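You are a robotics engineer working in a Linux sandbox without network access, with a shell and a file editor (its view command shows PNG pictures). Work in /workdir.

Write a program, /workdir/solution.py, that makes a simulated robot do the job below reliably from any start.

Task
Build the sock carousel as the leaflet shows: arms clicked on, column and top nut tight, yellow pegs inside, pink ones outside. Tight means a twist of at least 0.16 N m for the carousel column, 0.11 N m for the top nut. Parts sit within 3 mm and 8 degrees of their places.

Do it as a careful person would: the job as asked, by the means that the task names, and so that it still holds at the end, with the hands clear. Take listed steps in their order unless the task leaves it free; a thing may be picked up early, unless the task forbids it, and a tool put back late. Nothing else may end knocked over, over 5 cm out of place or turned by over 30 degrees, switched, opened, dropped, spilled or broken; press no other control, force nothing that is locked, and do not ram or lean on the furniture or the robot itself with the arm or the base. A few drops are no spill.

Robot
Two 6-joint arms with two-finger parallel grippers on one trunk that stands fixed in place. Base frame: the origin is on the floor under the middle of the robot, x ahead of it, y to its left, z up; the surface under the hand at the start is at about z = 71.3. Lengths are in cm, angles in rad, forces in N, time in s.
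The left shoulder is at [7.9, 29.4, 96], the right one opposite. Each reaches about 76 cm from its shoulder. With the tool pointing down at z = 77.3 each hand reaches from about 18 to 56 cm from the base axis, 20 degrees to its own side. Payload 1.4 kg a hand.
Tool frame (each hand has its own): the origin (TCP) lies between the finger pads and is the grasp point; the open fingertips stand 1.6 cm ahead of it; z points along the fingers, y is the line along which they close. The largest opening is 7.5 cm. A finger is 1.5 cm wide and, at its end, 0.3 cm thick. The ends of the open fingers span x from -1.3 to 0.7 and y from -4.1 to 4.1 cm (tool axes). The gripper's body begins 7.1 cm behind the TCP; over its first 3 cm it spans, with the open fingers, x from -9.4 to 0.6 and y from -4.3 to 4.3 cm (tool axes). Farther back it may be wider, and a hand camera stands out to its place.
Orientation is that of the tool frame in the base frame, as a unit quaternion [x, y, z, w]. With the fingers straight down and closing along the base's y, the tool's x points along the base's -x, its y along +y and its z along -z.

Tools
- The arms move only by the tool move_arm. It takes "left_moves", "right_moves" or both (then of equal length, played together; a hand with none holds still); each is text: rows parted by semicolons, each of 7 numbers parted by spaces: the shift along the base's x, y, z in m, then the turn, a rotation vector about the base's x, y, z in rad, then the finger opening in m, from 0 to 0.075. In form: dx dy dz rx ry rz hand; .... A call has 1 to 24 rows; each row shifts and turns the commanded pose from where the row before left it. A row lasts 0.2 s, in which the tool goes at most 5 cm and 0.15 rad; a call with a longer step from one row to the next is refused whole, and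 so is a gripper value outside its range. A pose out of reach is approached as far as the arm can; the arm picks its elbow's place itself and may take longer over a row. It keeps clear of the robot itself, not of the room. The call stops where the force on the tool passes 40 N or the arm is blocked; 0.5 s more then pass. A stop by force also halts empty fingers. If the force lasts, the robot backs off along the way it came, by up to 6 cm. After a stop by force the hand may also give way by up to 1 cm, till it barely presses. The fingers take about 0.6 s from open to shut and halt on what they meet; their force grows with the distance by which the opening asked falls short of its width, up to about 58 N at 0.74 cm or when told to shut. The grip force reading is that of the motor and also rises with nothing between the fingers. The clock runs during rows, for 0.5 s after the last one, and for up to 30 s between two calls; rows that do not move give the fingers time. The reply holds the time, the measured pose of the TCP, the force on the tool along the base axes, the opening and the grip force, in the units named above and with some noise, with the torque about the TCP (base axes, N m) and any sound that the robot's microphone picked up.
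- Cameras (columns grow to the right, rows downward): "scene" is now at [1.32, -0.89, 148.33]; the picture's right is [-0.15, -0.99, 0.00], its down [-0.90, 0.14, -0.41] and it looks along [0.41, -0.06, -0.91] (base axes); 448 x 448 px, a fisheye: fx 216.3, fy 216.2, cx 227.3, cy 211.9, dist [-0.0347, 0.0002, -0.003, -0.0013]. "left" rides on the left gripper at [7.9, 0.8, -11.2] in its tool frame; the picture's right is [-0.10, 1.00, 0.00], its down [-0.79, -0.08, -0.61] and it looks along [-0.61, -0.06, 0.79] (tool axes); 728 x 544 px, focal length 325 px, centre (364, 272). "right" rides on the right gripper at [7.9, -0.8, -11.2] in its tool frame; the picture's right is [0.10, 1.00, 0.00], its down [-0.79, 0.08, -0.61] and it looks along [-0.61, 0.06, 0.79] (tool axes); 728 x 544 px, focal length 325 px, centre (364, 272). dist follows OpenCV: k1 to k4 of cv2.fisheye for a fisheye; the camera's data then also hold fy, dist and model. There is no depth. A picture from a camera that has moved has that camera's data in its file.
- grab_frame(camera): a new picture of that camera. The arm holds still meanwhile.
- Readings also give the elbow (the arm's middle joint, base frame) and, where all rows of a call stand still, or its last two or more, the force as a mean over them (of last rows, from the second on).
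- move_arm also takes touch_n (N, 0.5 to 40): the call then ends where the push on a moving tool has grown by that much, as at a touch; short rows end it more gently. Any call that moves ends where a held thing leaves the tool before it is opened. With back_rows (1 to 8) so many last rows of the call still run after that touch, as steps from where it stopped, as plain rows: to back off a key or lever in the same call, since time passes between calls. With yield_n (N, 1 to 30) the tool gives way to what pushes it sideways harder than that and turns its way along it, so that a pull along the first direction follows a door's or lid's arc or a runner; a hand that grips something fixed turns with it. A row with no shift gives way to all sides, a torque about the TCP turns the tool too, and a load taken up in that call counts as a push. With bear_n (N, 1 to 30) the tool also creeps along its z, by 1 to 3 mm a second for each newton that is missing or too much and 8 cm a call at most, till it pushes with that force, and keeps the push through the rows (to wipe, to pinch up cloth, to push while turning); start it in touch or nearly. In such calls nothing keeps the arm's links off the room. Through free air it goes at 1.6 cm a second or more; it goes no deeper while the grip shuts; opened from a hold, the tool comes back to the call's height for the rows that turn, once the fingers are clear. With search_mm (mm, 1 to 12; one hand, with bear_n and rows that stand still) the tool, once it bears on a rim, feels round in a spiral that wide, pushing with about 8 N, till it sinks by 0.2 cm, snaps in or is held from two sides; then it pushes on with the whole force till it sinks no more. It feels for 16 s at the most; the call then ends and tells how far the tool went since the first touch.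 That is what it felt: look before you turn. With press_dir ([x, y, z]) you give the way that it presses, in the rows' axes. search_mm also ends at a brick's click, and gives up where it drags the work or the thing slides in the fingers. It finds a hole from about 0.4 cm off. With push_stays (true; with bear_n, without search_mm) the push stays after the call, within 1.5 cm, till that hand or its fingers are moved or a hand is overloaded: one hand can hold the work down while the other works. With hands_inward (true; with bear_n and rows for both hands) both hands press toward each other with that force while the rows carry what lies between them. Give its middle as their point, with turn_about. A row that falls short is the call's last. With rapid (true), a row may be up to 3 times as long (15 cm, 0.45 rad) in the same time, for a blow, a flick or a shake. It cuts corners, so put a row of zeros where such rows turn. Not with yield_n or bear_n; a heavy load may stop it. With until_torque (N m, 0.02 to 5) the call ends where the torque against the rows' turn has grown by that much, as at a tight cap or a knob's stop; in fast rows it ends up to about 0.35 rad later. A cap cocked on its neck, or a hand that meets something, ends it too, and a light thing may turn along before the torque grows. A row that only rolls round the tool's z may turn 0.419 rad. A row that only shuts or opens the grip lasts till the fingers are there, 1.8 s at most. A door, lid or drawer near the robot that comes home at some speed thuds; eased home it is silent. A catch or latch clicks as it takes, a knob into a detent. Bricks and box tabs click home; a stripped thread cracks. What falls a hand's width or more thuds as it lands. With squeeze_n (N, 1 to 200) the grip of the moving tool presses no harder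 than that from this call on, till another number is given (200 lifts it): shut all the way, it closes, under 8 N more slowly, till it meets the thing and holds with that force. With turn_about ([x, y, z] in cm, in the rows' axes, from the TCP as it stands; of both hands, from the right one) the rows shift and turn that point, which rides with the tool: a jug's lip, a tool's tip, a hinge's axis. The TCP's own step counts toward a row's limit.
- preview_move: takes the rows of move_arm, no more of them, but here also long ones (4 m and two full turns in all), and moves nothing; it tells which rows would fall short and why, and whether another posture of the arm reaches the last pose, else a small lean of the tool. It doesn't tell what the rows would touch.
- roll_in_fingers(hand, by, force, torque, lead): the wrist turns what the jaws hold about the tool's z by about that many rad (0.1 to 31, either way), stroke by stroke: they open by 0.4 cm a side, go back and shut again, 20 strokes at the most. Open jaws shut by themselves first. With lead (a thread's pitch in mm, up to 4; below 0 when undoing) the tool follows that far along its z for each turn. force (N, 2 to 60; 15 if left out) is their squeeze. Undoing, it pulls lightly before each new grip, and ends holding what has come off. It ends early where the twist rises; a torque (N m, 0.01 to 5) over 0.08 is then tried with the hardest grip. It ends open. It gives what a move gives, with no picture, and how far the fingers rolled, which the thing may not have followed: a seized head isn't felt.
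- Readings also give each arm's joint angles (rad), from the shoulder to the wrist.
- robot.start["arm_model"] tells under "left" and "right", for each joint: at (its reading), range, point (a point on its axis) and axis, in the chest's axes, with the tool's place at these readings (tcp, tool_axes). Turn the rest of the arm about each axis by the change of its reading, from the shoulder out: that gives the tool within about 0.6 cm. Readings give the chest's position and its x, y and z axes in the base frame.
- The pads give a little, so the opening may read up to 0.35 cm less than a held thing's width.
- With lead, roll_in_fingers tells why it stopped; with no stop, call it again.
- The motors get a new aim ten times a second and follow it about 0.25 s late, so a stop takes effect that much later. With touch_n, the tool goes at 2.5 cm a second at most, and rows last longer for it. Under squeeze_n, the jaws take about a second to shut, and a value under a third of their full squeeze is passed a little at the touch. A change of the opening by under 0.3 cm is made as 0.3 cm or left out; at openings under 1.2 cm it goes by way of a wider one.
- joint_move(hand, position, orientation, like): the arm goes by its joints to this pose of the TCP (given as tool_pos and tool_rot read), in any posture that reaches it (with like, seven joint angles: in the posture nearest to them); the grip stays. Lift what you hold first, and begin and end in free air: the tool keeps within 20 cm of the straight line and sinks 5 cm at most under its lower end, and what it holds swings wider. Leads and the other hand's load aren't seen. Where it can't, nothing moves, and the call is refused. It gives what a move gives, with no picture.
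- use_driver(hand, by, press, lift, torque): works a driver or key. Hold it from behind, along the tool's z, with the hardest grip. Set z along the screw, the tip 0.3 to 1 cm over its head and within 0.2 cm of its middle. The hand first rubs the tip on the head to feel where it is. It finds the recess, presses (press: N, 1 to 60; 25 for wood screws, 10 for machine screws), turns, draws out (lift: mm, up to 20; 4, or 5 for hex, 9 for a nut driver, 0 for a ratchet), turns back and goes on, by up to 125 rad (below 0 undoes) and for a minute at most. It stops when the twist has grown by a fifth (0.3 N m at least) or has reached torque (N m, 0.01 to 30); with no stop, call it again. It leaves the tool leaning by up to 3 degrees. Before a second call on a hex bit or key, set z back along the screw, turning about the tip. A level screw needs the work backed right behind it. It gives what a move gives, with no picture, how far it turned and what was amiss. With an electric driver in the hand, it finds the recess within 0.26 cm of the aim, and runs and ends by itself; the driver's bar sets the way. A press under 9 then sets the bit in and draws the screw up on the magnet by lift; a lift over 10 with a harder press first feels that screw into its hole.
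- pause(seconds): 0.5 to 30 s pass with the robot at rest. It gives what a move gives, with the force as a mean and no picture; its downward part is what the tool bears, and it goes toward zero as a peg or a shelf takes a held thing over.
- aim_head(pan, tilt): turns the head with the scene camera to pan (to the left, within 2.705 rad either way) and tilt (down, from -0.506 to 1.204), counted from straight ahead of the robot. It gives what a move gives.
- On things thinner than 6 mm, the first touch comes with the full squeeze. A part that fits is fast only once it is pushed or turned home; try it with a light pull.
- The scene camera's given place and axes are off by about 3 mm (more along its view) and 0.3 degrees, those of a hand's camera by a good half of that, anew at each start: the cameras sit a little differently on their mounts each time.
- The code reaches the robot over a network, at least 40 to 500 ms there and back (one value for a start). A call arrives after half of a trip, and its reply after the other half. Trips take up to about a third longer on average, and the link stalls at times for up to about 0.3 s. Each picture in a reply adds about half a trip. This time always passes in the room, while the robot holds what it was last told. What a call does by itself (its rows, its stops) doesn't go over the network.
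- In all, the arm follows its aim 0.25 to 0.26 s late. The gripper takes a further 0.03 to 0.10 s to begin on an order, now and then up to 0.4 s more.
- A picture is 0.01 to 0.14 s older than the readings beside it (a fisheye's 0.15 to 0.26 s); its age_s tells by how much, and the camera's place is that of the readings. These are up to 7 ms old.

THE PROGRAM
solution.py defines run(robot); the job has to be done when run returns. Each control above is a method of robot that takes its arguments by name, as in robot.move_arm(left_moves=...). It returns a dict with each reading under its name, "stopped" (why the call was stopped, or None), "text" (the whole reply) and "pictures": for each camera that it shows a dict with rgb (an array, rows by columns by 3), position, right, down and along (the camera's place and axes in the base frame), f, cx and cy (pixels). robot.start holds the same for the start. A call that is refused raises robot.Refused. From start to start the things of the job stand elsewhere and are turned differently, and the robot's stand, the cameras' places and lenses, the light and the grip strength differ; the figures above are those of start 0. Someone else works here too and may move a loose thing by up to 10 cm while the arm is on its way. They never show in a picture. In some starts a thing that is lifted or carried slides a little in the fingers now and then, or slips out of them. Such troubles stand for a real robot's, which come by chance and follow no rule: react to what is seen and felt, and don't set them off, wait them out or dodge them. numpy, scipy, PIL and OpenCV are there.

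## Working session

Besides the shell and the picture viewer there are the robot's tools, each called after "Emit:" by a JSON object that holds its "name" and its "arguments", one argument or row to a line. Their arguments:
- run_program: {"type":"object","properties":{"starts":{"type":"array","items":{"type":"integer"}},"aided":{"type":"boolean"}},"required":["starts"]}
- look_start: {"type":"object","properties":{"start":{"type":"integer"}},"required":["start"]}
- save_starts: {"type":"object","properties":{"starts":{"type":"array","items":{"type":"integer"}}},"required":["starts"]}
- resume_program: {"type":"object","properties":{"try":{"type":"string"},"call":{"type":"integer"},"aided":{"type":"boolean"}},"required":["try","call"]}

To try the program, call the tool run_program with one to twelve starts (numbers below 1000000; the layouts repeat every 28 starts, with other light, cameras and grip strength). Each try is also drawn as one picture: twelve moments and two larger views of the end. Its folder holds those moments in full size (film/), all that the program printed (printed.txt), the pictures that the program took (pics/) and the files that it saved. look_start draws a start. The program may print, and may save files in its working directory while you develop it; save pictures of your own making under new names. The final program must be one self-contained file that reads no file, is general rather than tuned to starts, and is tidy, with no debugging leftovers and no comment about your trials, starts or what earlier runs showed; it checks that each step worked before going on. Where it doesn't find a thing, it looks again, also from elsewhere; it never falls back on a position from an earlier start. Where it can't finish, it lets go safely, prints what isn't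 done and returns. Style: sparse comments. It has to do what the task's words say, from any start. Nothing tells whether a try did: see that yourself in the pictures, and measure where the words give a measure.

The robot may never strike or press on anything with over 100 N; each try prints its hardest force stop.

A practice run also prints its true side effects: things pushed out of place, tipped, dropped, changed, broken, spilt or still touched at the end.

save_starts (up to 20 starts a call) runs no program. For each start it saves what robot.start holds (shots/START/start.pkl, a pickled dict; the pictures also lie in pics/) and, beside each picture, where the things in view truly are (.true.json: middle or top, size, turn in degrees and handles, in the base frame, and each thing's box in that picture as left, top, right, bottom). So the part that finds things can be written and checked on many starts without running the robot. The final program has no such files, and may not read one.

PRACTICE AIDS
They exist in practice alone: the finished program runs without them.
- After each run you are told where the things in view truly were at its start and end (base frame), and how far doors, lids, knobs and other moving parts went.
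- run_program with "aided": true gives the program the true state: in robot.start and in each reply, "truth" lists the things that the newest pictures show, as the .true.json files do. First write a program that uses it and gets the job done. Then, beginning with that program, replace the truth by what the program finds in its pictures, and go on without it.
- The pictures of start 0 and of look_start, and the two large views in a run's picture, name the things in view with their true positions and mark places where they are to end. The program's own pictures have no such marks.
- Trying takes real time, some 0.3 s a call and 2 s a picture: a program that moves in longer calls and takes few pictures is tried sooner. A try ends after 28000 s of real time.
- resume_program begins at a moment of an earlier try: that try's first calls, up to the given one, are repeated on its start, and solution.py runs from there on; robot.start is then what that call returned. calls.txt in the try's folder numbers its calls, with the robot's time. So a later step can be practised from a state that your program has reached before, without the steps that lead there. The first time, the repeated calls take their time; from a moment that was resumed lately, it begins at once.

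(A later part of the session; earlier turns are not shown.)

View /workdir/runs/085_start123/film.png

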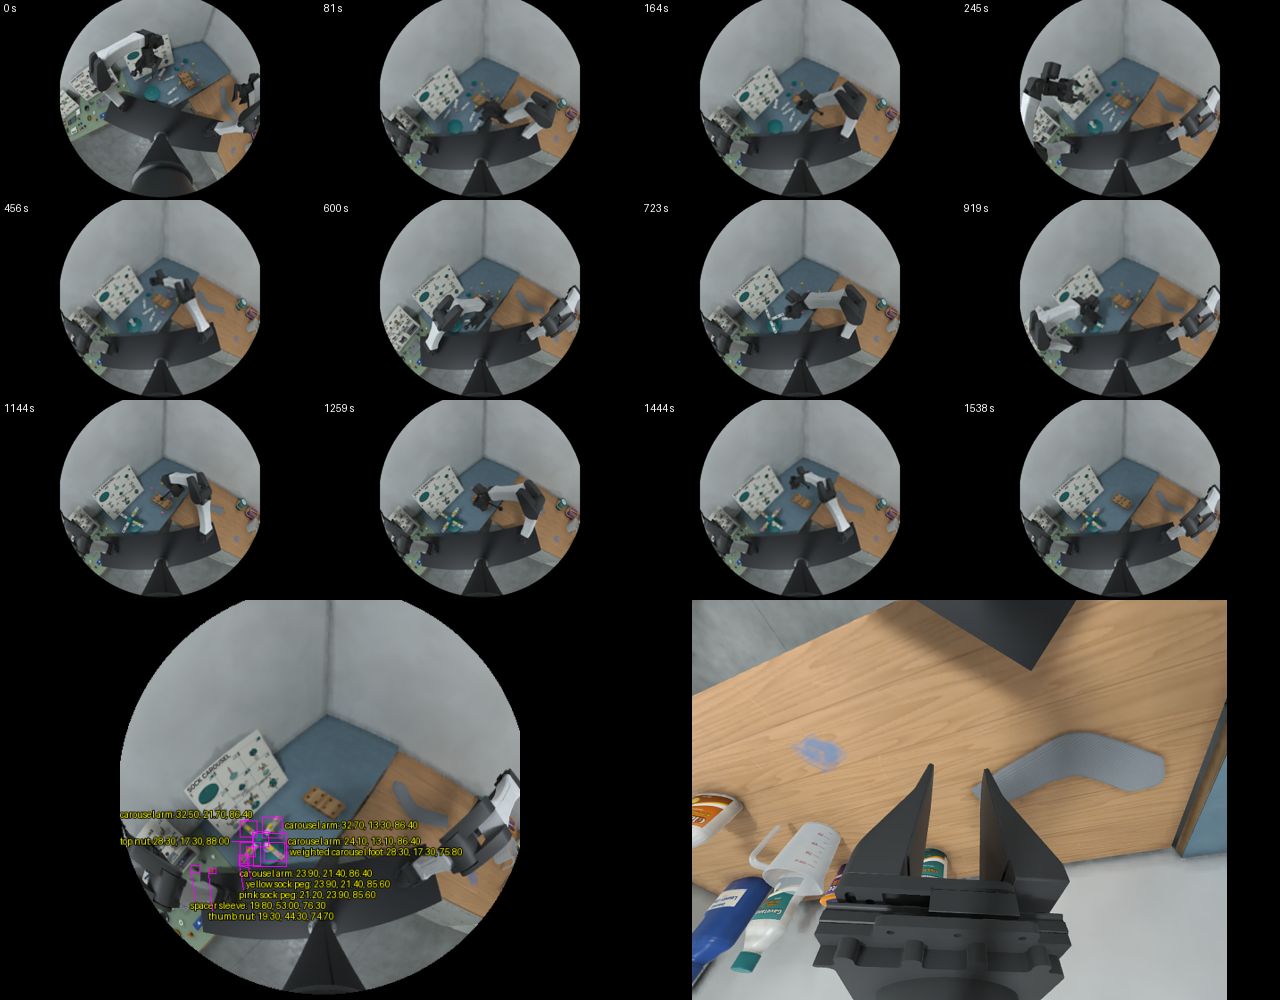

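View /workdir/runs/085_start128/film.png

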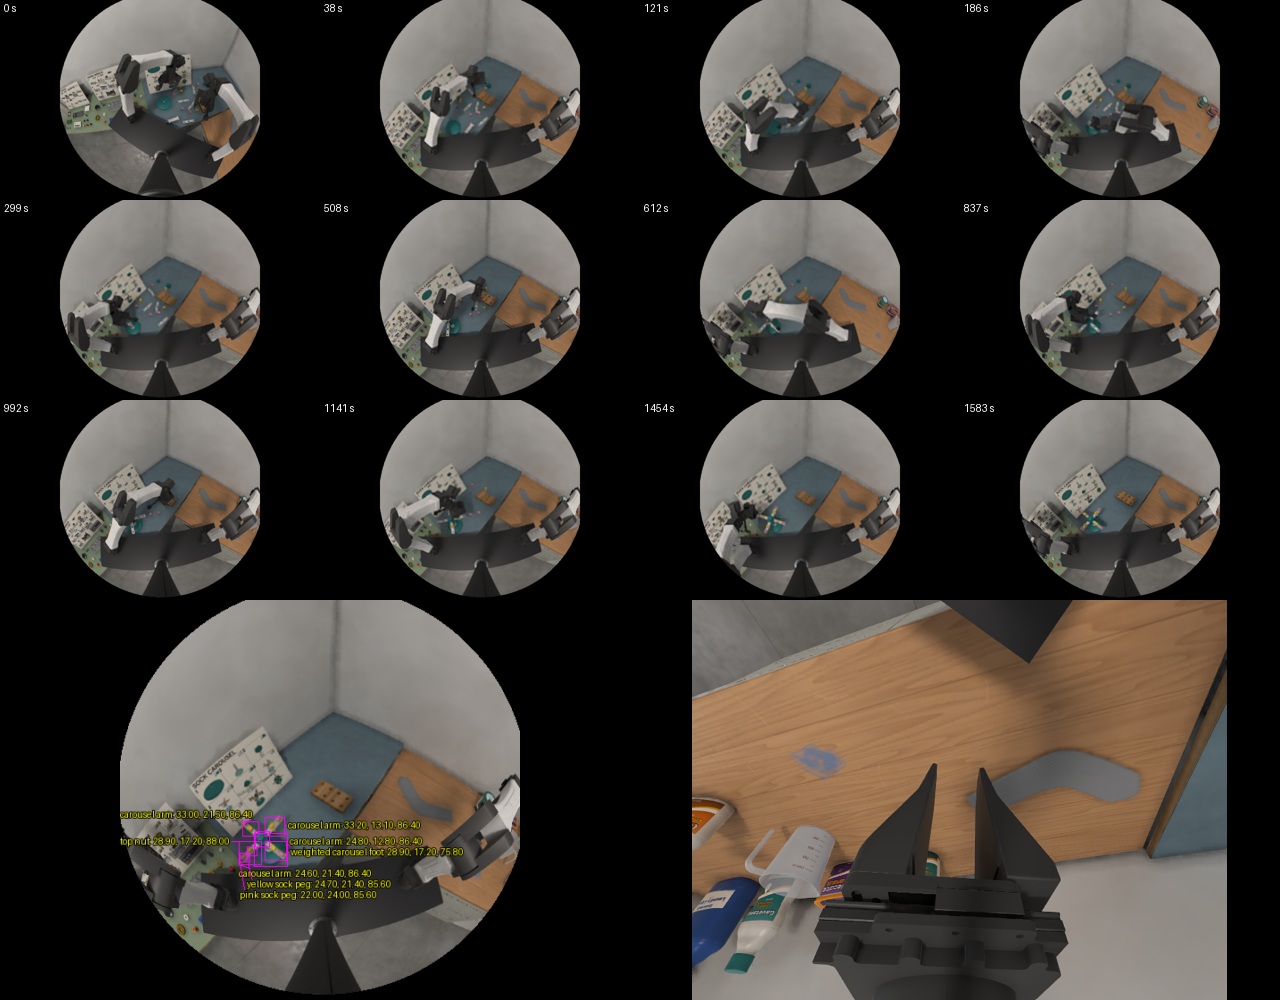

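```bash
cd /workdir && cat runs/085_start128/printed.txt | head; ls runs/085_start128/pics | wc -l; ls runs/085_start128/pics | head -8; cat dev/pics.py; cat runs/085_start128/pics/$(ls runs/085_start128/pics | grep json | sed -n 20p); cat dev/go; cat dev/fresh
```

```text
Trying again: the yellow peg is not where it was
The carousel is built.
434
000_left.json
000_left.png
000_right.json
000_right.png
000_scene.json
000_scene.png
008_scene.json
008_scene.png
import sys,glob,cv2,numpy as np,os
run,start=sys.argv[1].split('.'); a,b=int(sys.argv[2]),int(sys.argv[3]); cols=int(sys.argv[4]) if len(sys.argv)>4 else 4; sc=float(sys.argv[5]) if len(sys.argv)>5 else 0.55
fs=[f for f in sorted(glob.glob('/workdir/runs/%03d_start%s/pics/*.png'%(int(run),start)),key=lambda f:int(os.path.basename(f).split('_')[0])) if a<=int(os.path.basename(f).split('_')[0])<=b]
ims=[]
for f in fs:
    im=cv2.resize(cv2.imread(f),(int(728*sc),int(544*sc)),interpolation=cv2.INTER_AREA); cv2.putText(im,os.path.basename(f)[:-4],(4,16),0,0.55,(0,255,255),2); ims.append(im)
while len(ims)%cols: ims.append(0*ims[0])
cv2.imwrite('/workdir/dev/a.png',np.vstack([np.hstack(ims[i:i+cols]) for i in range(0,len(ims),cols)]))
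{"position": [48.1, -33.35, 92.48], "right": [-0.114, 0.8729, 0.4744], "down": [0.512, -0.3576, 0.781], "along": [0.8514, 0.332, -0.4062], "f": 325.3, "cx": 364.0, "cy": 272.0, "age_s": 0.037}#!/bin/bash
# dev/go [RUN CALL [code]] : build solution.py that resumes from a saved state (or runs from the start)
cd /workdir
if [ -n "$1" ]; then d=$(ls -d runs/$(printf %03d ${1%%.*})_start$( [[ $1 == *.* ]] && echo ${1##*.} || echo '*')); echo $d; boot="robot,W=boot(robot,'/workdir/$d/state_$2.pkl')"; else boot="robot=Logged(robot); W=WORK[0]=Builder(robot)"; fi
cat > /tmp/main.py <<EOT
def run(robot):
    $boot
    try:
        ${3:-W.build()}
    except Exception: traceback.print_exc(file=sys.stdout)
    robot.save()
EOT
python3 dev/build.py dev/devrun.py dev/xlib.py /tmp/x.py /tmp/main.py && python3 -c "import solution" && python3 -m pyflakes solution.py 2>/dev/null | head
#!/bin/bash
# dev/fresh "code" : dev build with a fresh Builder for resuming an unaided try
cd /workdir
cat > /tmp/main.py <<EOT
def run(robot):
    for c in ('left','right'): robot.start.setdefault('pictures',{})[c]=robot.grab_frame(camera=c)['pictures'][c]
    robot=Logged(robot); W=WORK[0]=Builder(robot)
    try:
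        ${1:-W.build()}
    except Exception: traceback.print_exc(file=sys.stdout)
    robot.save()
EOT
python3 dev/build.py dev/devrun.py dev/xlib.py /tmp/x.py /tmp/main.py && python3 -c "import solution"
```

```bash
cd /workdir && awk '$1>=20 && $1<=215 {printf "%s:%s:%s ", $1,$2,substr($4,1,4)}' runs/085_start128/calls.txt; python3 dev/pics.py 85.128 30 130 7 0.35
```

```text
20:43.1:grab 21:46.8:move 22:47.0:grab 23:51.1:move 24:51.4:grab 25:57.9:move 26:58.9:join 27:64.5:move 28:65.7:move 29:65.9:grab 30:69.8:move 31:70.0:grab 32:73.4:move 33:73.7:grab 34:77.9:move 35:78.1:grab 36:82.7:move 37:83.0:grab 38:86.4:move 39:86.7:grab 40:91.4:move 41:91.6:grab 42:95.0:move 43:95.2:grab 44:101.8:move 45:102.8:join 46:107.1:move 47:107.3:grab 48:110.2:move 49:110.4:grab 50:111.9:move 51:113.2:move 52:114.8:move 53:115.0:grab 54:116.8:move 55:117.0:grab 56:119.1:move 57:120.1:move 58:121.1:move 59:122.2:move 60:123.6:move 61:124.7:move 62:126.0:move 63:126.2:grab 64:131.7:move 65:132.6:join 66:138.6:move 67:140.3:move 68:140.6:grab 69:143.4:move 70:143.7:grab 71:145.3:move 72:146.5:move 73:148.0:move 74:148.2:grab 75:153.9:move 76:154.2:grab 77:156.3:move 78:157.8:move 79:159.3:move 80:160.9:move 81:162.5:move 82:164.2:move 83:164.4:grab 84:166.5:move 85:168.2:move 86:170.0:move 87:171.5:move 88:173.0:move 89:174.6:move 90:174.8:grab 91:176.6:move 92:178.2:move 93:179.7:move 94:181.2:move 95:182.8:move 96:184.3:move 97:184.6:grab 98:186.0:move 99:186.2:grab 100:187.3:move 101:188.2:move 102:189.2:move 103:190.3:move 104:191.6:move 105:192.8:move 106:194.1:move 107:194.4:grab 108:200.2:move 109:203.2:move 110:204.1:join 111:207.3:move 112:207.5:grab 113:209.8:move 114:211.3:move 115:212.5:move 116:215.2:move 117:221.2:move 118:222.4:move 119:226.0:move 120:226.9:move 121:229.7:move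 122:235.2:move 123:236.4:move 124:239.9:move 125:241.0:move 126:243.8:move 127:249.3:move 128:250.4:move 129:253.9:move 130:254.9:move 131:257.4:move 132:263.7:move 133:264.9:move 134:268.4:move 135:269.3:move 136:272.0:move 137:278.5:move 138:279.6:move 139:283.1:move 140:284.1:move 141:287.0:move 142:288.9:move 143:290.0:move 144:291.5:move 145:292.5:join 146:294.9:move 147:295.1:grab 148:297.3:move 149:298.9:move 150:300.0:move 151:301.6:move 152:302.7:move 153:303.8:move 154:305.1:move 155:306.2:move 156:307.3:move 157:308.4:move 158:309.6:move 159:310.7:move 160:311.8:move 161:312.9:move 162:314.1:move 163:315.2:move 164:316.3:move 165:317.5:move 166:318.6:move 167:319.8:move 168:320.9:move 169:322.0:move 170:323.1:move 171:324.2:move 172:325.4:move 173:326.5:move 174:327.6:move 175:328.8:move 176:329.9:move 177:331.0:move 178:333.6:move 179:335.2:move 180:336.8:move 181:338.1:move 182:339.4:move 183:341.2:move 184:342.3:move 185:343.2:move 186:344.4:move 187:346.1:move 188:347.9:move 189:348.1:grab 190:351.3:move 191:352.2:join 192:357.5:move 193:357.8:grab 194:360.4:move 195:362.0:move 196:362.2:grab 197:363.9:move 198:365.4:move 199:367.0:move 200:368.8:move 201:369.0:grab 202:374.1:move 203:374.3:grab 204:376.2:move 205:377.8:move 206:379.3:move 207:380.9:move 208:382.4:move 209:382.6:grab 210:384.3:move 211:385.8:move 212:386.0:grab 213:387.8:move 214:388.0:grab 215:389.0:move 
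```

View /workdir/dev/a.png

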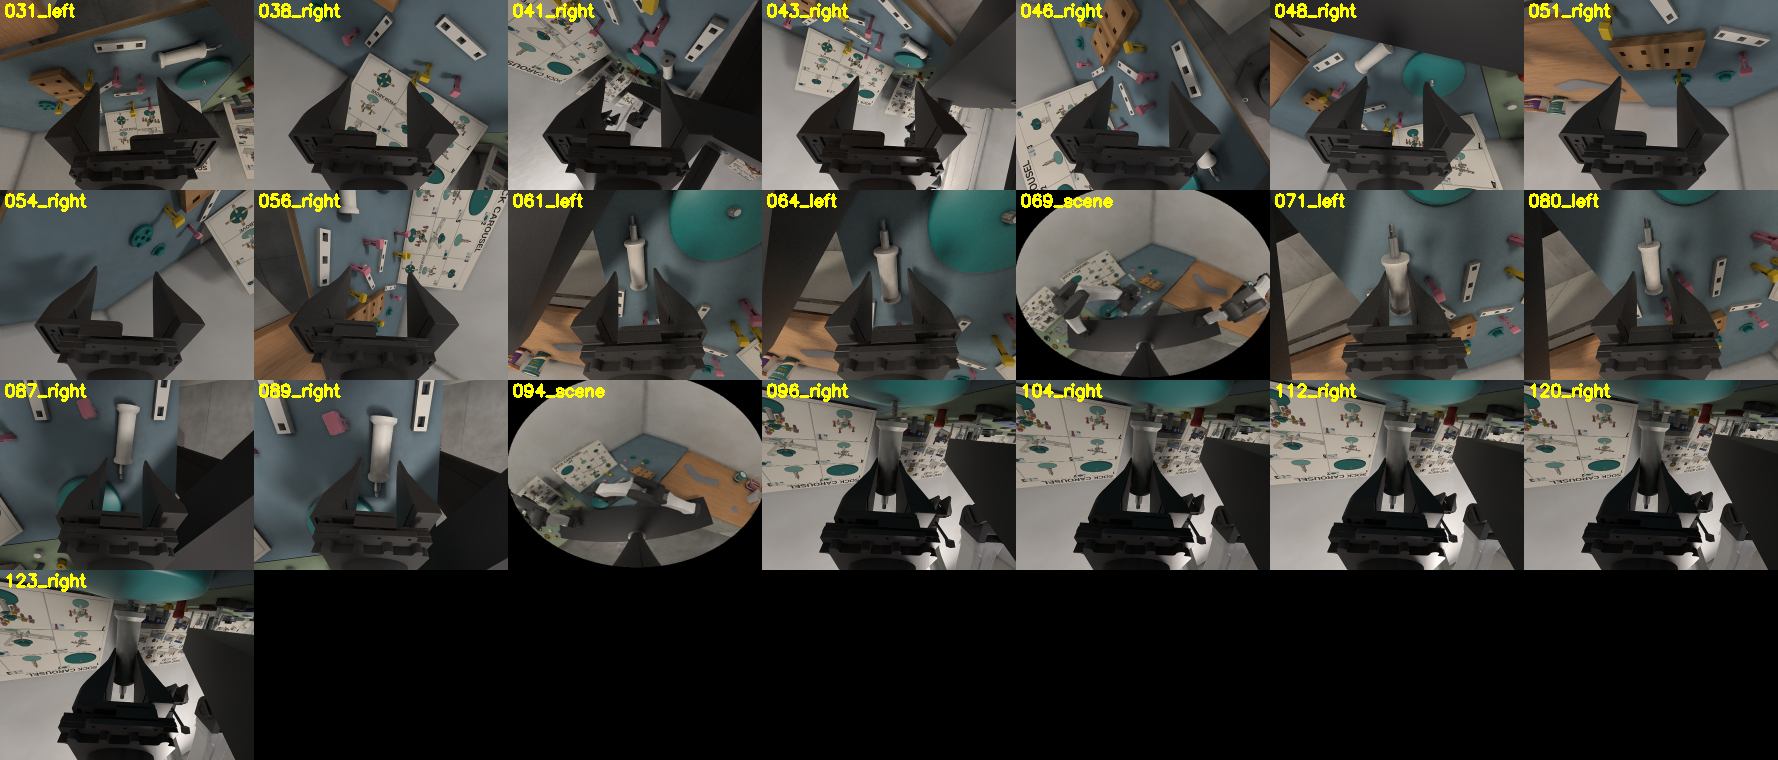

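```bash
cd /workdir && cp solution.py dev/final085.py && cat dev/src/f_hand.py
```

```text
# ---------------------------------------------------------------- moving a hand

FRICTION = np.array([0.0075, 0.019, 0.011, 0.0095, 0.0125, 0.0125])
STIFFNESS = np.array([70, 70, 60, 10, 10, 10])
PLAY = np.array([0.003, 0.003, 0.002, 0.002, 0.003, 0.003])
SCATTER = np.array([0.0018, 0.004, 0.0035, 0.003, 0.002, 0.0015])
SHOULDER = np.eye(6)[1]
JOINT_SETS = np.array(list(np.ndindex((2,) * 6)))[1:]


def jacobian(joints):
    """How each joint moves the tool, in cm and rad."""
    frames = chain(joints)
    axes = np.stack([frame[..., :3, :3] @ axis for frame, axis in zip(frames, AXES)], -2)
    arms = np.stack([frames[-1][..., :3, 3] - frame[..., :3, 3] for frame in frames[:-1]], -2)
    return np.swapaxes(np.concatenate([np.cross(axes, arms), axes], -1), -1, -2)


def bend(joints, force):
    """The lead with which the soft joints make the tool press with this force."""
    return np.asarray(force) / 100 @ jacobian(joints)[..., :3, :] / STIFFNESS


@dataclass
class Load:
    """A part in the fingers; seat is its pose in the tool frame, taken is that pose as of the pick or the last slip."""
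    kind: Kind
    seat: np.ndarray
    taken: np.ndarray
    width: float
    move: Move

    @property
    def points(self):
        return carry(self.seat, cloud(self.kind.shape, 0.8))


class Hand(Linkage):
    """One arm in motion. Its joints stop short of their aim, so the aim runs ahead by a lead for each direction."""

    def __init__(self, robot, name):
        super().__init__(name, robot.start)
        self.robot, self.told, self.anchored, self.heard = robot, WIDE, False, ''
        self.reading, self.gears = np.zeros(6), np.zeros(6)
        self.load, self.last_held, self.failures = None, np.full(3, -100.0), []
        self.note(robot.start)
        self.aim = self.reading
        self.leads = self.usual_leads = np.array([-FRICTION, FRICTION])

    def note(self, reply):
        self.reply = reply
        self.heard += str(reply.get('heard') or '')
        self.read(self.from_reading(reply[self.name + '_joint angles']), read_pose(reply, self.name))
        self.width = reply[self.name + '_gripper_width']
        self.force = np.array(reply.get(self.name + '_mean force', reply[self.name + '_wrist_force']))
        self.torque = np.array(reply[self.name + '_torque'])
        if self.load:
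            self.last_held = self.here[:3, 3]

    def read(self, joints, tool):
        """Joins the rounded readings of the joints and of the tool, and follows the play in the gears."""
        scale = np.array([1 / 0.006] * 3 + [1 / 0.0006] * 3)
        rows = np.vstack([jacobian(joints) * scale[:, None], np.eye(6) / 0.0006])
        joints = joints + np.linalg.lstsq(rows, np.r_[gap(tool, self.read_tool(joints)) * scale, np.zeros(6)], None)[0]
        self.gears, self.reading = (self.gears + (joints - self.reading) / PLAY).clip(-1, 1), joints

    @property
    def joints(self):
        return self.reading + self.errors[24:] * self.gears

    @property
    def here(self):
        return self.tool(self.joints)

    def look(self):
        shot = self.robot.grab_frame(camera=self.name)['pictures'][self.name]
        self.read(self.reading, camera_pose(shot) @ inverse(self.mount))
        return self.develop(shot)

    def develop(self, shot):
        camera = self.here @ self.lens()
        grey = shot['rgb'][470:530, 280:460].reshape(-1, 3).mean(0)
        picture = Picture(shot['rgb'], camera, shot['f'], (shot['cx'] - 0.5, shot['cy'] - 0.5), grey)
        picture.view = View(self, self.reading, self.gears, camera)
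        picture.cover_hand(self.here, self.width)
        return picture

    def send(self, aims, opening=None, **options):
        """Plays the aims as rows; tells whether all of them ran."""
        if np.isnan(aims).any():
            raise Trouble('the %s hand does not reach so far' % self.name)
        self.told = self.told if opening is None else min(opening, WIDE)
        while len(aims):
            stops = np.vstack([self.aim, aims])
            tools = self.read_tool(stops)
            steps = gap(tools[1:], tools[:-1]) / (3 if options.get('rapid') else 1)
            counts = np.maximum(length(steps[:, :3]) / 4.5, length(steps[:, 3:]) / 0.14).astype(int) + 2
            aims = np.vstack([np.linspace(a, b, count)[1:] for a, b, count in zip(stops, stops[1:], counts)])
            batch, aims = np.vstack([self.aim, aims[:24]]), aims[24:]
            tools = self.read_tool(batch)
            rows = gap(tools[1:], tools[:-1]) * [0.01, 0.01, 0.01, 1, 1, 1]
            text = '; '.join(' '.join('%.6f' % value for value in (*row, self.told / 100)) for row in rows)
            self.aim = batch[-1]
            self.note(self.robot.move_arm(**{self.name + '_moves': text}, **options))
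            if self.reply['stopped']:
                self.aim, self.anchored = self.reading, False
                return False
            if 'out of reach' in self.reply['text']:
                self.anchor()
        return True

    def lead_along(self, path, slack=0.0015):
        aims, aim, at = [], self.joints + (self.aim - self.joints).clip(*self.leads), self.joints
        for stop in path:
            moves = np.abs(stop - at) > slack
            aim = np.where(moves, stop + np.where(stop > at, self.leads[1], self.leads[0]), aim)
            at = np.where(moves, stop, at)
            aims.append(aim)
        return np.array(aims)

    def follow(self, path, push=0.0, opening=None, way=-Z, **options):
        """Takes the tool along a path of joints, pressing along way with push; the fingers move first."""
        aims = np.clip(self.lead_along(path) + bend(path, push * way), self.low, self.high)
        if opening is not None and abs(min(opening, WIDE) - self.told) > 0.05:
            aims = np.vstack([self.aim, aims])
        return self.send(aims, opening, **options)

    def paced(self, start, end, pace):
        tools = self.read_tool(np.linspace(start, end, 9))
        steps = gap(tools[1:], tools[:-1])
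        count = 8 * max(length(steps[:, :3]).max() / pace, length(steps[:, 3:]).max() / (0.03 * pace + 0.005))
        return np.linspace(start, end, int(count) + 2)[1:]

    def swing(self, *stops, pace=4.0, **options):
        stops = [self.joints, *stops]
        return self.follow(np.vstack([self.paced(a, b, pace) for a, b in zip(stops, stops[1:])]), **options)

    def line(self, target, pace):
        """Joints that take the tool straight toward target, as far as the arm reaches."""
        start = self.tool(self.joints)
        step = gap(target, start)
        count = int(max(length(step[:3]) / pace, length(step[3:]) / 0.12)) + 1
        path = self.joints_for(nudge(start, np.outer(np.arange(count + 1) / count, step)))
        path = path[np.cumprod(self.leeway(path) > -0.02) > 0]
        return path[1:] if len(path) > 1 else self.joints[None]

    def slide(self, target, pace=1.5, **options):
        return self.follow(self.line(target, pace), **options)

    def lift(self, height, pace=1.5):
        """Straight up as far as the arm reaches, and the rest by the shoulder."""
        path = self.line(shifted(self.here, height * Z), pace)
        rest = (height + (self.here - self.tool(path[-1]))[2, 3]) / self.slopes(UPRIGHT)[2, 1]
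        self.follow(np.vstack([path, self.paced(path[-1], path[-1] + rest * SHOULDER, pace)]))

    def stay(self, rows, opening=None, **options):
        return self.send(np.tile(self.aim, (rows, 1)), opening, **options)

    def relax(self):
        """Takes the strain off the joints, so that nothing springs when the fingers open."""
        self.send(np.tile(self.joints + self.leads.mean(0), (2, 1)))

    def limited(self, joints):
        return joints.clip(self.low + FRICTION, self.high - FRICTION)

    def step_to(self, goal, least=0.0015):
        """A short step in free air, from which the leads are learnt. No aim stays where its joint is about to slip."""
        start, goal = self.joints, self.limited(goal)
        aims = self.lead_along(np.vstack([self.paced(start, goal, 0.8), goal, goal]), least)
        rest = goal + (aims[-1] - goal).clip(*(self.leads + np.outer([0.4, -0.4], FRICTION)))
        if not self.send(np.vstack([aims, rest]).clip(self.low, self.high)):
            raise Trouble('the %s hand has met something' % self.name)
        if 'out of reach' not in self.reply['text']:
            sent, moved = (np.outer([-1, 1], end - start) > least for end in (goal, self.joints))
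            leads = self.leads + 0.6 * (goal - self.joints).clip(-0.01, 0.01) * sent
            self.leads = leads.clip(np.outer([-1.4, 0.6], FRICTION) - 0.007, np.outer([-0.6, 1.4], FRICTION) + 0.007)
            self.usual_leads = self.usual_leads + 0.12 * (self.leads - self.usual_leads) * (sent & moved)

    def settle(self, target, within=0.1, tries=4):
        goal = self.line(target, 2.0)[-1]
        for _ in range(tries):
            miss = gap(self.tool(goal), self.here)
            if length(miss[:3]) + 4 * length(miss[3:]) > within + 0.02:
                self.step_to(goal)

    def slopes(self, tip):
        """How each joint moves a frame that rides on the tool."""
        return lever(self.here[:3, :3] @ tip[:3, 3]) @ both(self.base(self.errors)[:3, :3]) @ jacobian(self.joints)

    def miss(self, tip, rim, hover, weights):
        """How far tip is from hovering over rim so that the shoulder alone lowers it in, weighted along rim's axes."""
        way = self.slopes(tip)[:3, 1] / self.slopes(tip)[2, 1]
        weight = weights @ both(rim[:3, :3]).T
        weight[:, 2] -= weight[:, :2] @ way[:2] * bool(hover)
        return weight @ gap(shifted(rim, hover * way), self.here @ tip), weight @ self.slopes(tip)

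    def trim(self, *aim, tries=4):
        """Takes out the miss with those joints that do it most exactly."""
        for _ in range(tries):
            miss, slopes = self.miss(*aim)
            if length(miss) < 0.8:
                break
            steps = self.limited(self.joints + np.linalg.pinv(slopes * JOINT_SETS[:, None]) @ miss) - self.joints
            left = ((steps @ slopes.T - miss) ** 2).sum(1) + JOINT_SETS @ (length(slopes.T) * SCATTER) ** 2
            self.step_to(self.joints + steps[left.argmin()], 1e-4)

    def dip(self, tip, depth):
        """Lowers tip by the shoulder alone."""
        self.follow(self.joints - np.outer([0.5, 1, 1], depth / self.slopes(tip)[2, 1] * SHOULDER))

    def land(self, target):
        """Lowers the tool step by step until the load bears on something; gives its height over target."""
        for height in np.arange((self.here - target)[2, 3] - 0.3, -1.3, -0.3):
            before = self.here
            self.slide(shifted(target, height * Z))
            trace('   land', height, (self.here - target)[2, 3], self.force)
            if (before - self.here)[2, 3] < 0.12 and (self.here - target)[2, 3] > height + 0.35 * (height > 0.1):
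                break
        self.relax()
        return (self.here - target)[2, 3]

    def points(self):
        return hand_points(self.width, self.load.points) if self.load else hand_points(self.width)

    def holds(self):
        return bool(self.load) and -0.5 < self.width - self.load.width < 0.35

    def check_load(self):
        if not self.holds():
            raise Trouble('the %s is not held properly' % self.load.kind.name)

    def anchor(self):
        """Makes the aim known again after the robot has moved it by itself."""
        tool = self.read_tool(self.reading)
        self.aim, self.anchored = self.reading, False
        with suppress(self.robot.Refused):
            self.note(self.robot.joint_move(hand=self.name, position=list(tool[:3, 3]),
                                            orientation=list(Rotation.from_matrix(tool[:3, :3]).as_quat()),
                                            like=list(self.to_reading(self.aim))))
            self.anchored = True
```

```bash
cd /workdir && cat > solution.py <<'E'
def run(robot):
    print({k: v for k, v in robot.start.items() if k in ('time_s', 'stopped', 'left_tool_pos', 'right_tool_pos')})
E
```

```text
(no output)
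```

Emit:
{"name": "resume_program", "arguments": {
  "try": "085_start128",
  "call": 215
}}

```text
start 128: the program ran to its end; ended at 389 s after 0 calls; force stops 0; side effects: cr hub is still touched; picture: runs/086_start128/film.png
truly, at the start (base frame, cm): weighted carousel foot middle [34.1, 19.3, 75.8], turned -40.0 degrees; carousel hub middle [66.0, -17.7, 75.1], turned 162.0 degrees; carousel arm middle [29.0, -6.2, 74.5], turned 125.0 degrees; carousel arm middle [43.3, -3.0, 74.5], turned 165.0 degrees; carousel arm middle [60.2, 0.8, 74.5], turned 26.0 degrees; carousel arm middle [44.0, 5.2, 74.5], turned -51.0 degrees; yellow sock peg middle [59.9, -13.6, 76.6], turned 132.0 degrees; yellow sock peg middle [39.7, -8.8, 76.6], turned -60.0 degrees; yellow sock peg middle [49.9, 10.7, 76.6], turned -27.0 degrees; yellow sock peg middle [53.5, 13.4, 76.6], turned -44.0 degrees; pink sock peg middle [35.6, -3.6, 76.6], turned 68.0 degrees; pink sock peg middle [35.0, 3.2, 76.6], turned 143.0 degrees; pink sock peg middle [66.0, -1.0, 76.6], turned 70.0 degrees; pink sock peg middle [44.2, 14.8, 76.6], turned -118.0 degrees; carousel column middle [23.0, 6.6, 75.6], turned 139.0 degrees; top nut middle [73.9, -7.9, 75.0], turned -27.0 degrees
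truly, at the end (base frame, cm): weighted carousel foot middle [27.5, 18.9, 75.8], turned -42.0 degrees; carousel hub middle [27.5, 19.0, 88.0], turned 177.0 degrees; carousel arm middle [29.0, -6.2, 74.5], turned 125.0 degrees; carousel arm middle [43.3, -3.0, 74.5], turned 165.0 degrees; carousel arm middle [60.2, 0.8, 74.5], turned 26.0 degrees; carousel arm middle [44.0, 5.2, 74.5], turned -51.0 degrees; yellow sock peg middle [59.9, -13.6, 76.6], turned 132.0 degrees; yellow sock peg middle [39.7, -8.8, 76.6], turned -60.0 degrees; yellow sock peg middle [49.9, 10.7, 76.6], turned -27.0 degrees; yellow sock peg middle [53.5, 13.4, 76.6], turned -44.0 degrees; pink sock peg middle [35.6, -3.6, 76.6], turned 68.0 degrees; pink sock peg middle [35.0, 3.2, 76.6], turned 143.0 degrees; pink sock peg middle [44.2, 14.8, 76.6], turned -118.0 degrees; carousel column middle [27.5, 18.9, 82.1], turned -106.0 degrees; top nut middle [73.9, -7.9, 75.0], turned -27.0 degrees; crank grip middle [20.5, 33.9, 75.7], turned 135.0 degrees
{'stopped': None, 'time_s': 389.0, 'left_tool_pos': [12.5, 47.16, 102.21], 'right_tool_pos': [28.38, 17.45, 87.42]}
```

```bash
cd /workdir && awk 'NR>1 && $1>=215 {d=$2-p; c=substr($4,1,1); if (c=="g") printf "g "; else if (c=="j") printf "\n[%d %.0fs]J ",$1,$2; else printf "%.1f ", d} {p=$2}' runs/085_start128/calls.txt; echo; grep -n "anchor" dev/src/*.py
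```

```text
1.0 1.0 1.1 1.3 1.2 1.3 g 6.1 2.3 
[224 405s]J 5.8 1.7 g 3.0 1.5 1.5 g 1.7 1.6 1.1 1.5 g 3.5 g 1.9 g 1.7 1.5 1.6 g 1.5 g 1.3 1.1 g 1.5 1.1 1.3 g 3.7 g 2.9 g 1.7 1.1 1.5 g 2.5 g 2.6 g 1.7 1.6 1.5 g 1.9 1.5 1.6 1.5 g 1.7 1.5 1.5 1.5 g 2.2 1.5 1.5 1.5 1.4 g 1.4 1.1 1.1 g 1.6 1.2 1.3 g 4.2 g 2.8 g 1.6 1.2 1.5 g 4.0 g 2.0 g 1.7 1.8 1.5 1.5 1.5 g 1.5 g 1.9 1.6 g 1.9 1.6 g 1.8 1.5 g 1.4 1.1 1.1 1.1 g 1.5 1.1 1.4 g 4.0 g 2.0 1.2 5.5 1.5 1.6 g 3.8 
[341 566s]J 5.8 1.3 g 2.9 g 1.6 1.1 1.6 g 3.6 g 2.4 1.5 1.6 1.7 1.5 1.5 g 4.3 1.6 1.7 1.6 1.5 1.6 g 1.9 1.7 1.5 1.6 g 1.8 g 1.6 g 2.5 1.5 1.6 g 2.0 1.5 1.5 1.5 g 1.7 g 1.6 g 2.2 1.6 1.5 1.5 g 1.8 g 1.6 1.2 1.5 g 1.7 1.1 1.3 g 9.2 g 2.3 1.5 1.6 1.3 1.7 2.2 g 7.6 2.6 g 2.6 1.5 1.5 1.7 2.1 g 5.8 g 2.8 g 1.9 1.7 g 1.5 1.5 1.7 1.6 1.1 1.7 g 5.2 g 1.9 g 1.7 1.5 1.5 1.6 g 1.7 g 1.5 g 1.3 1.2 1.4 1.1 1.3 g 5.9 2.6 
[457 749s]J 3.3 g 2.8 1.2 2.7 3.9 1.1 3.6 0.9 2.9 5.4 1.2 3.6 0.9 2.7 5.3 1.1 3.5 1.0 2.9 5.6 1.1 3.7 0.9 2.7 6.0 1.1 3.5 1.1 2.7 5.1 1.1 3.7 0.9 2.7 3.9 1.2 3.6 0.9 2.7 4.0 1.1 1.5 
[501 861s]J 4.2 g 3.2 1.3 1.6 1.5 1.3 1.2 1.1 1.1 1.2 1.1 1.1 1.1 1.2 1.1 1.1 1.1 1.2 1.1 1.3 1.2 3.7 5.6 1.1 3.6 0.9 2.9 6.0 1.1 3.6 0.9 2.9 4.7 1.2 3.6 1.0 2.9 1.3 1.1 1.5 
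[543 942s]J 1.2 g 2.7 1.1 1.5 1.2 1.1 1.1 1.2 1.1 1.1 1.2 1.1 1.1 1.1 1.2 1.1 1.1 1.2 1.1 1.1 1.1 1.1 1.2 1.1 1.3 1.8 g 6.4 g 2.8 1.5 1.6 g 1.6 1.1 1.5 g 3.1 g 2.2 g 1.8 1.6 1.5 g 1.7 g 1.8 1.3 1.3 1.4 1.3 1.3 1.1 2.2 1.1 1.4 g 3.6 g g 3.8 g 2.8 1.5 g 1.6 1.2 1.5 g 3.3 g 2.1 g 2.1 1.5 1.5 1.6 1.5 g 1.9 1.5 1.6 1.5 g 1.7 g 1.7 1.4 1.3 1.3 1.3 1.2 1.3 1.1 1.3 g 4.0 g 2.7 g 1.6 1.1 1.6 g 2.6 g 2.4 g 1.8 g 1.6 g 1.7 g 2.4 1.7 1.6 1.5 1.5 g 1.9 1.7 1.5 1.6 g 1.8 1.6 1.5 1.7 g 1.8 1.6 1.5 1.5 g 1.9 1.5 1.6 1.5 1.3 g 1.7 1.4 1.3 1.2 1.1 1.3 1.2 1.3 g 6.2 
[697 1150s]J 5.7 0.9 g 2.4 1.6 g 1.7 1.2 1.5 g 5.9 1.4 g 2.0 g 2.1 1.5 1.8 1.5 1.5 1.6 g 1.6 g 2.0 1.3 1.1 1.3 1.4 1.1 1.3 g 7.0 2.7 
[732 1208s]J 5.5 1.3 g 2.7 g 1.6 1.2 1.5 g 5.5 g 2.9 g 2.0 1.5 g 2.0 g 1.7 g 2.3 1.3 1.4 1.3 1.1 1.4 1.7 1.1 1.4 g 5.2 g 2.7 1.5 g 1.5 1.1 1.5 g 3.2 g 2.2 g 1.9 1.6 1.5 1.5 1.6 g 2.2 1.7 1.5 1.6 g 1.9 1.5 g 1.7 g 1.7 1.4 1.3 1.4 1.3 1.3 1.4 1.1 1.1 1.2 1.3 1.1 1.3 g 4.7 g 2.6 g 1.6 1.2 1.5 g 5.9 1.1 g 2.0 1.5 g 1.8 g 1.6 g 1.7 1.3 1.3 1.4 1.3 1.1 1.3 1.2 1.3 g 5.9 g 2.0 1.2 2.1 1.6 g 4.8 g 2.6 1.7 g 1.6 1.5 1.6 1.1 1.5 g 3.7 g 2.3 1.5 g 1.9 g 1.9 1.7 1.6 1.5 g 2.2 1.5 1.6 1.5 g 2.1 2.0 1.5 1.6 1.3 g 1.9 g 2.6 1.5 1.5 1.8 1.5 1.5 g 2.2 1.7 1.6 1.5 g 2.6 1.5 g 2.0 g 1.8 g 1.8 g 2.1 1.5 1.5 g 2.3 1.5 g 2.4 1.5 1.6 1.5 g 1.8 g 2.0 1.4 1.3 1.3 1.2 
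[917 1471s]J 1.6 1.2 
[920 1475s]J 1.4 
[922 1477s]J 1.1 
[924 1479s]J 1.2 
[926 1481s]J 1.2 1.3 1.1 1.3 g 3.5 g 2.8 g 6.5 1.5 g 2.0 1.9 1.2 1.3 1.3 1.5 1.3 1.3 1.4 1.3 1.4 1.3 1.3 1.8 3.8 g 2.8 g 6.9 g 5.4 g 4.1 g 2.0 1.3 2.1 1.5 g 2.1 2.3 g 2.1 1.7 1.1 1.4 1.3 1.3 1.4 1.4 1.1 2.2 1.8 2.2 g 5.5 
dev/src/f_hand.py:43:        self.robot, self.told, self.anchored, self.heard = robot, WIDE, False, ''
dev/src/f_hand.py:106:                self.aim, self.anchored = self.reading, False
dev/src/f_hand.py:109:                self.anchor()
dev/src/f_hand.py:232:    def anchor(self):
dev/src/f_hand.py:235:        self.aim, self.anchored = self.reading, False
dev/src/f_hand.py:240:            self.anchored = True
dev/src/g_job.py:18:            hand.anchor()
dev/src/g_job.py:99:            hand.anchored = False
dev/src/g_job.py:106:        if not hand.anchored:
dev/src/g_job.py:107:            hand.anchor()
```

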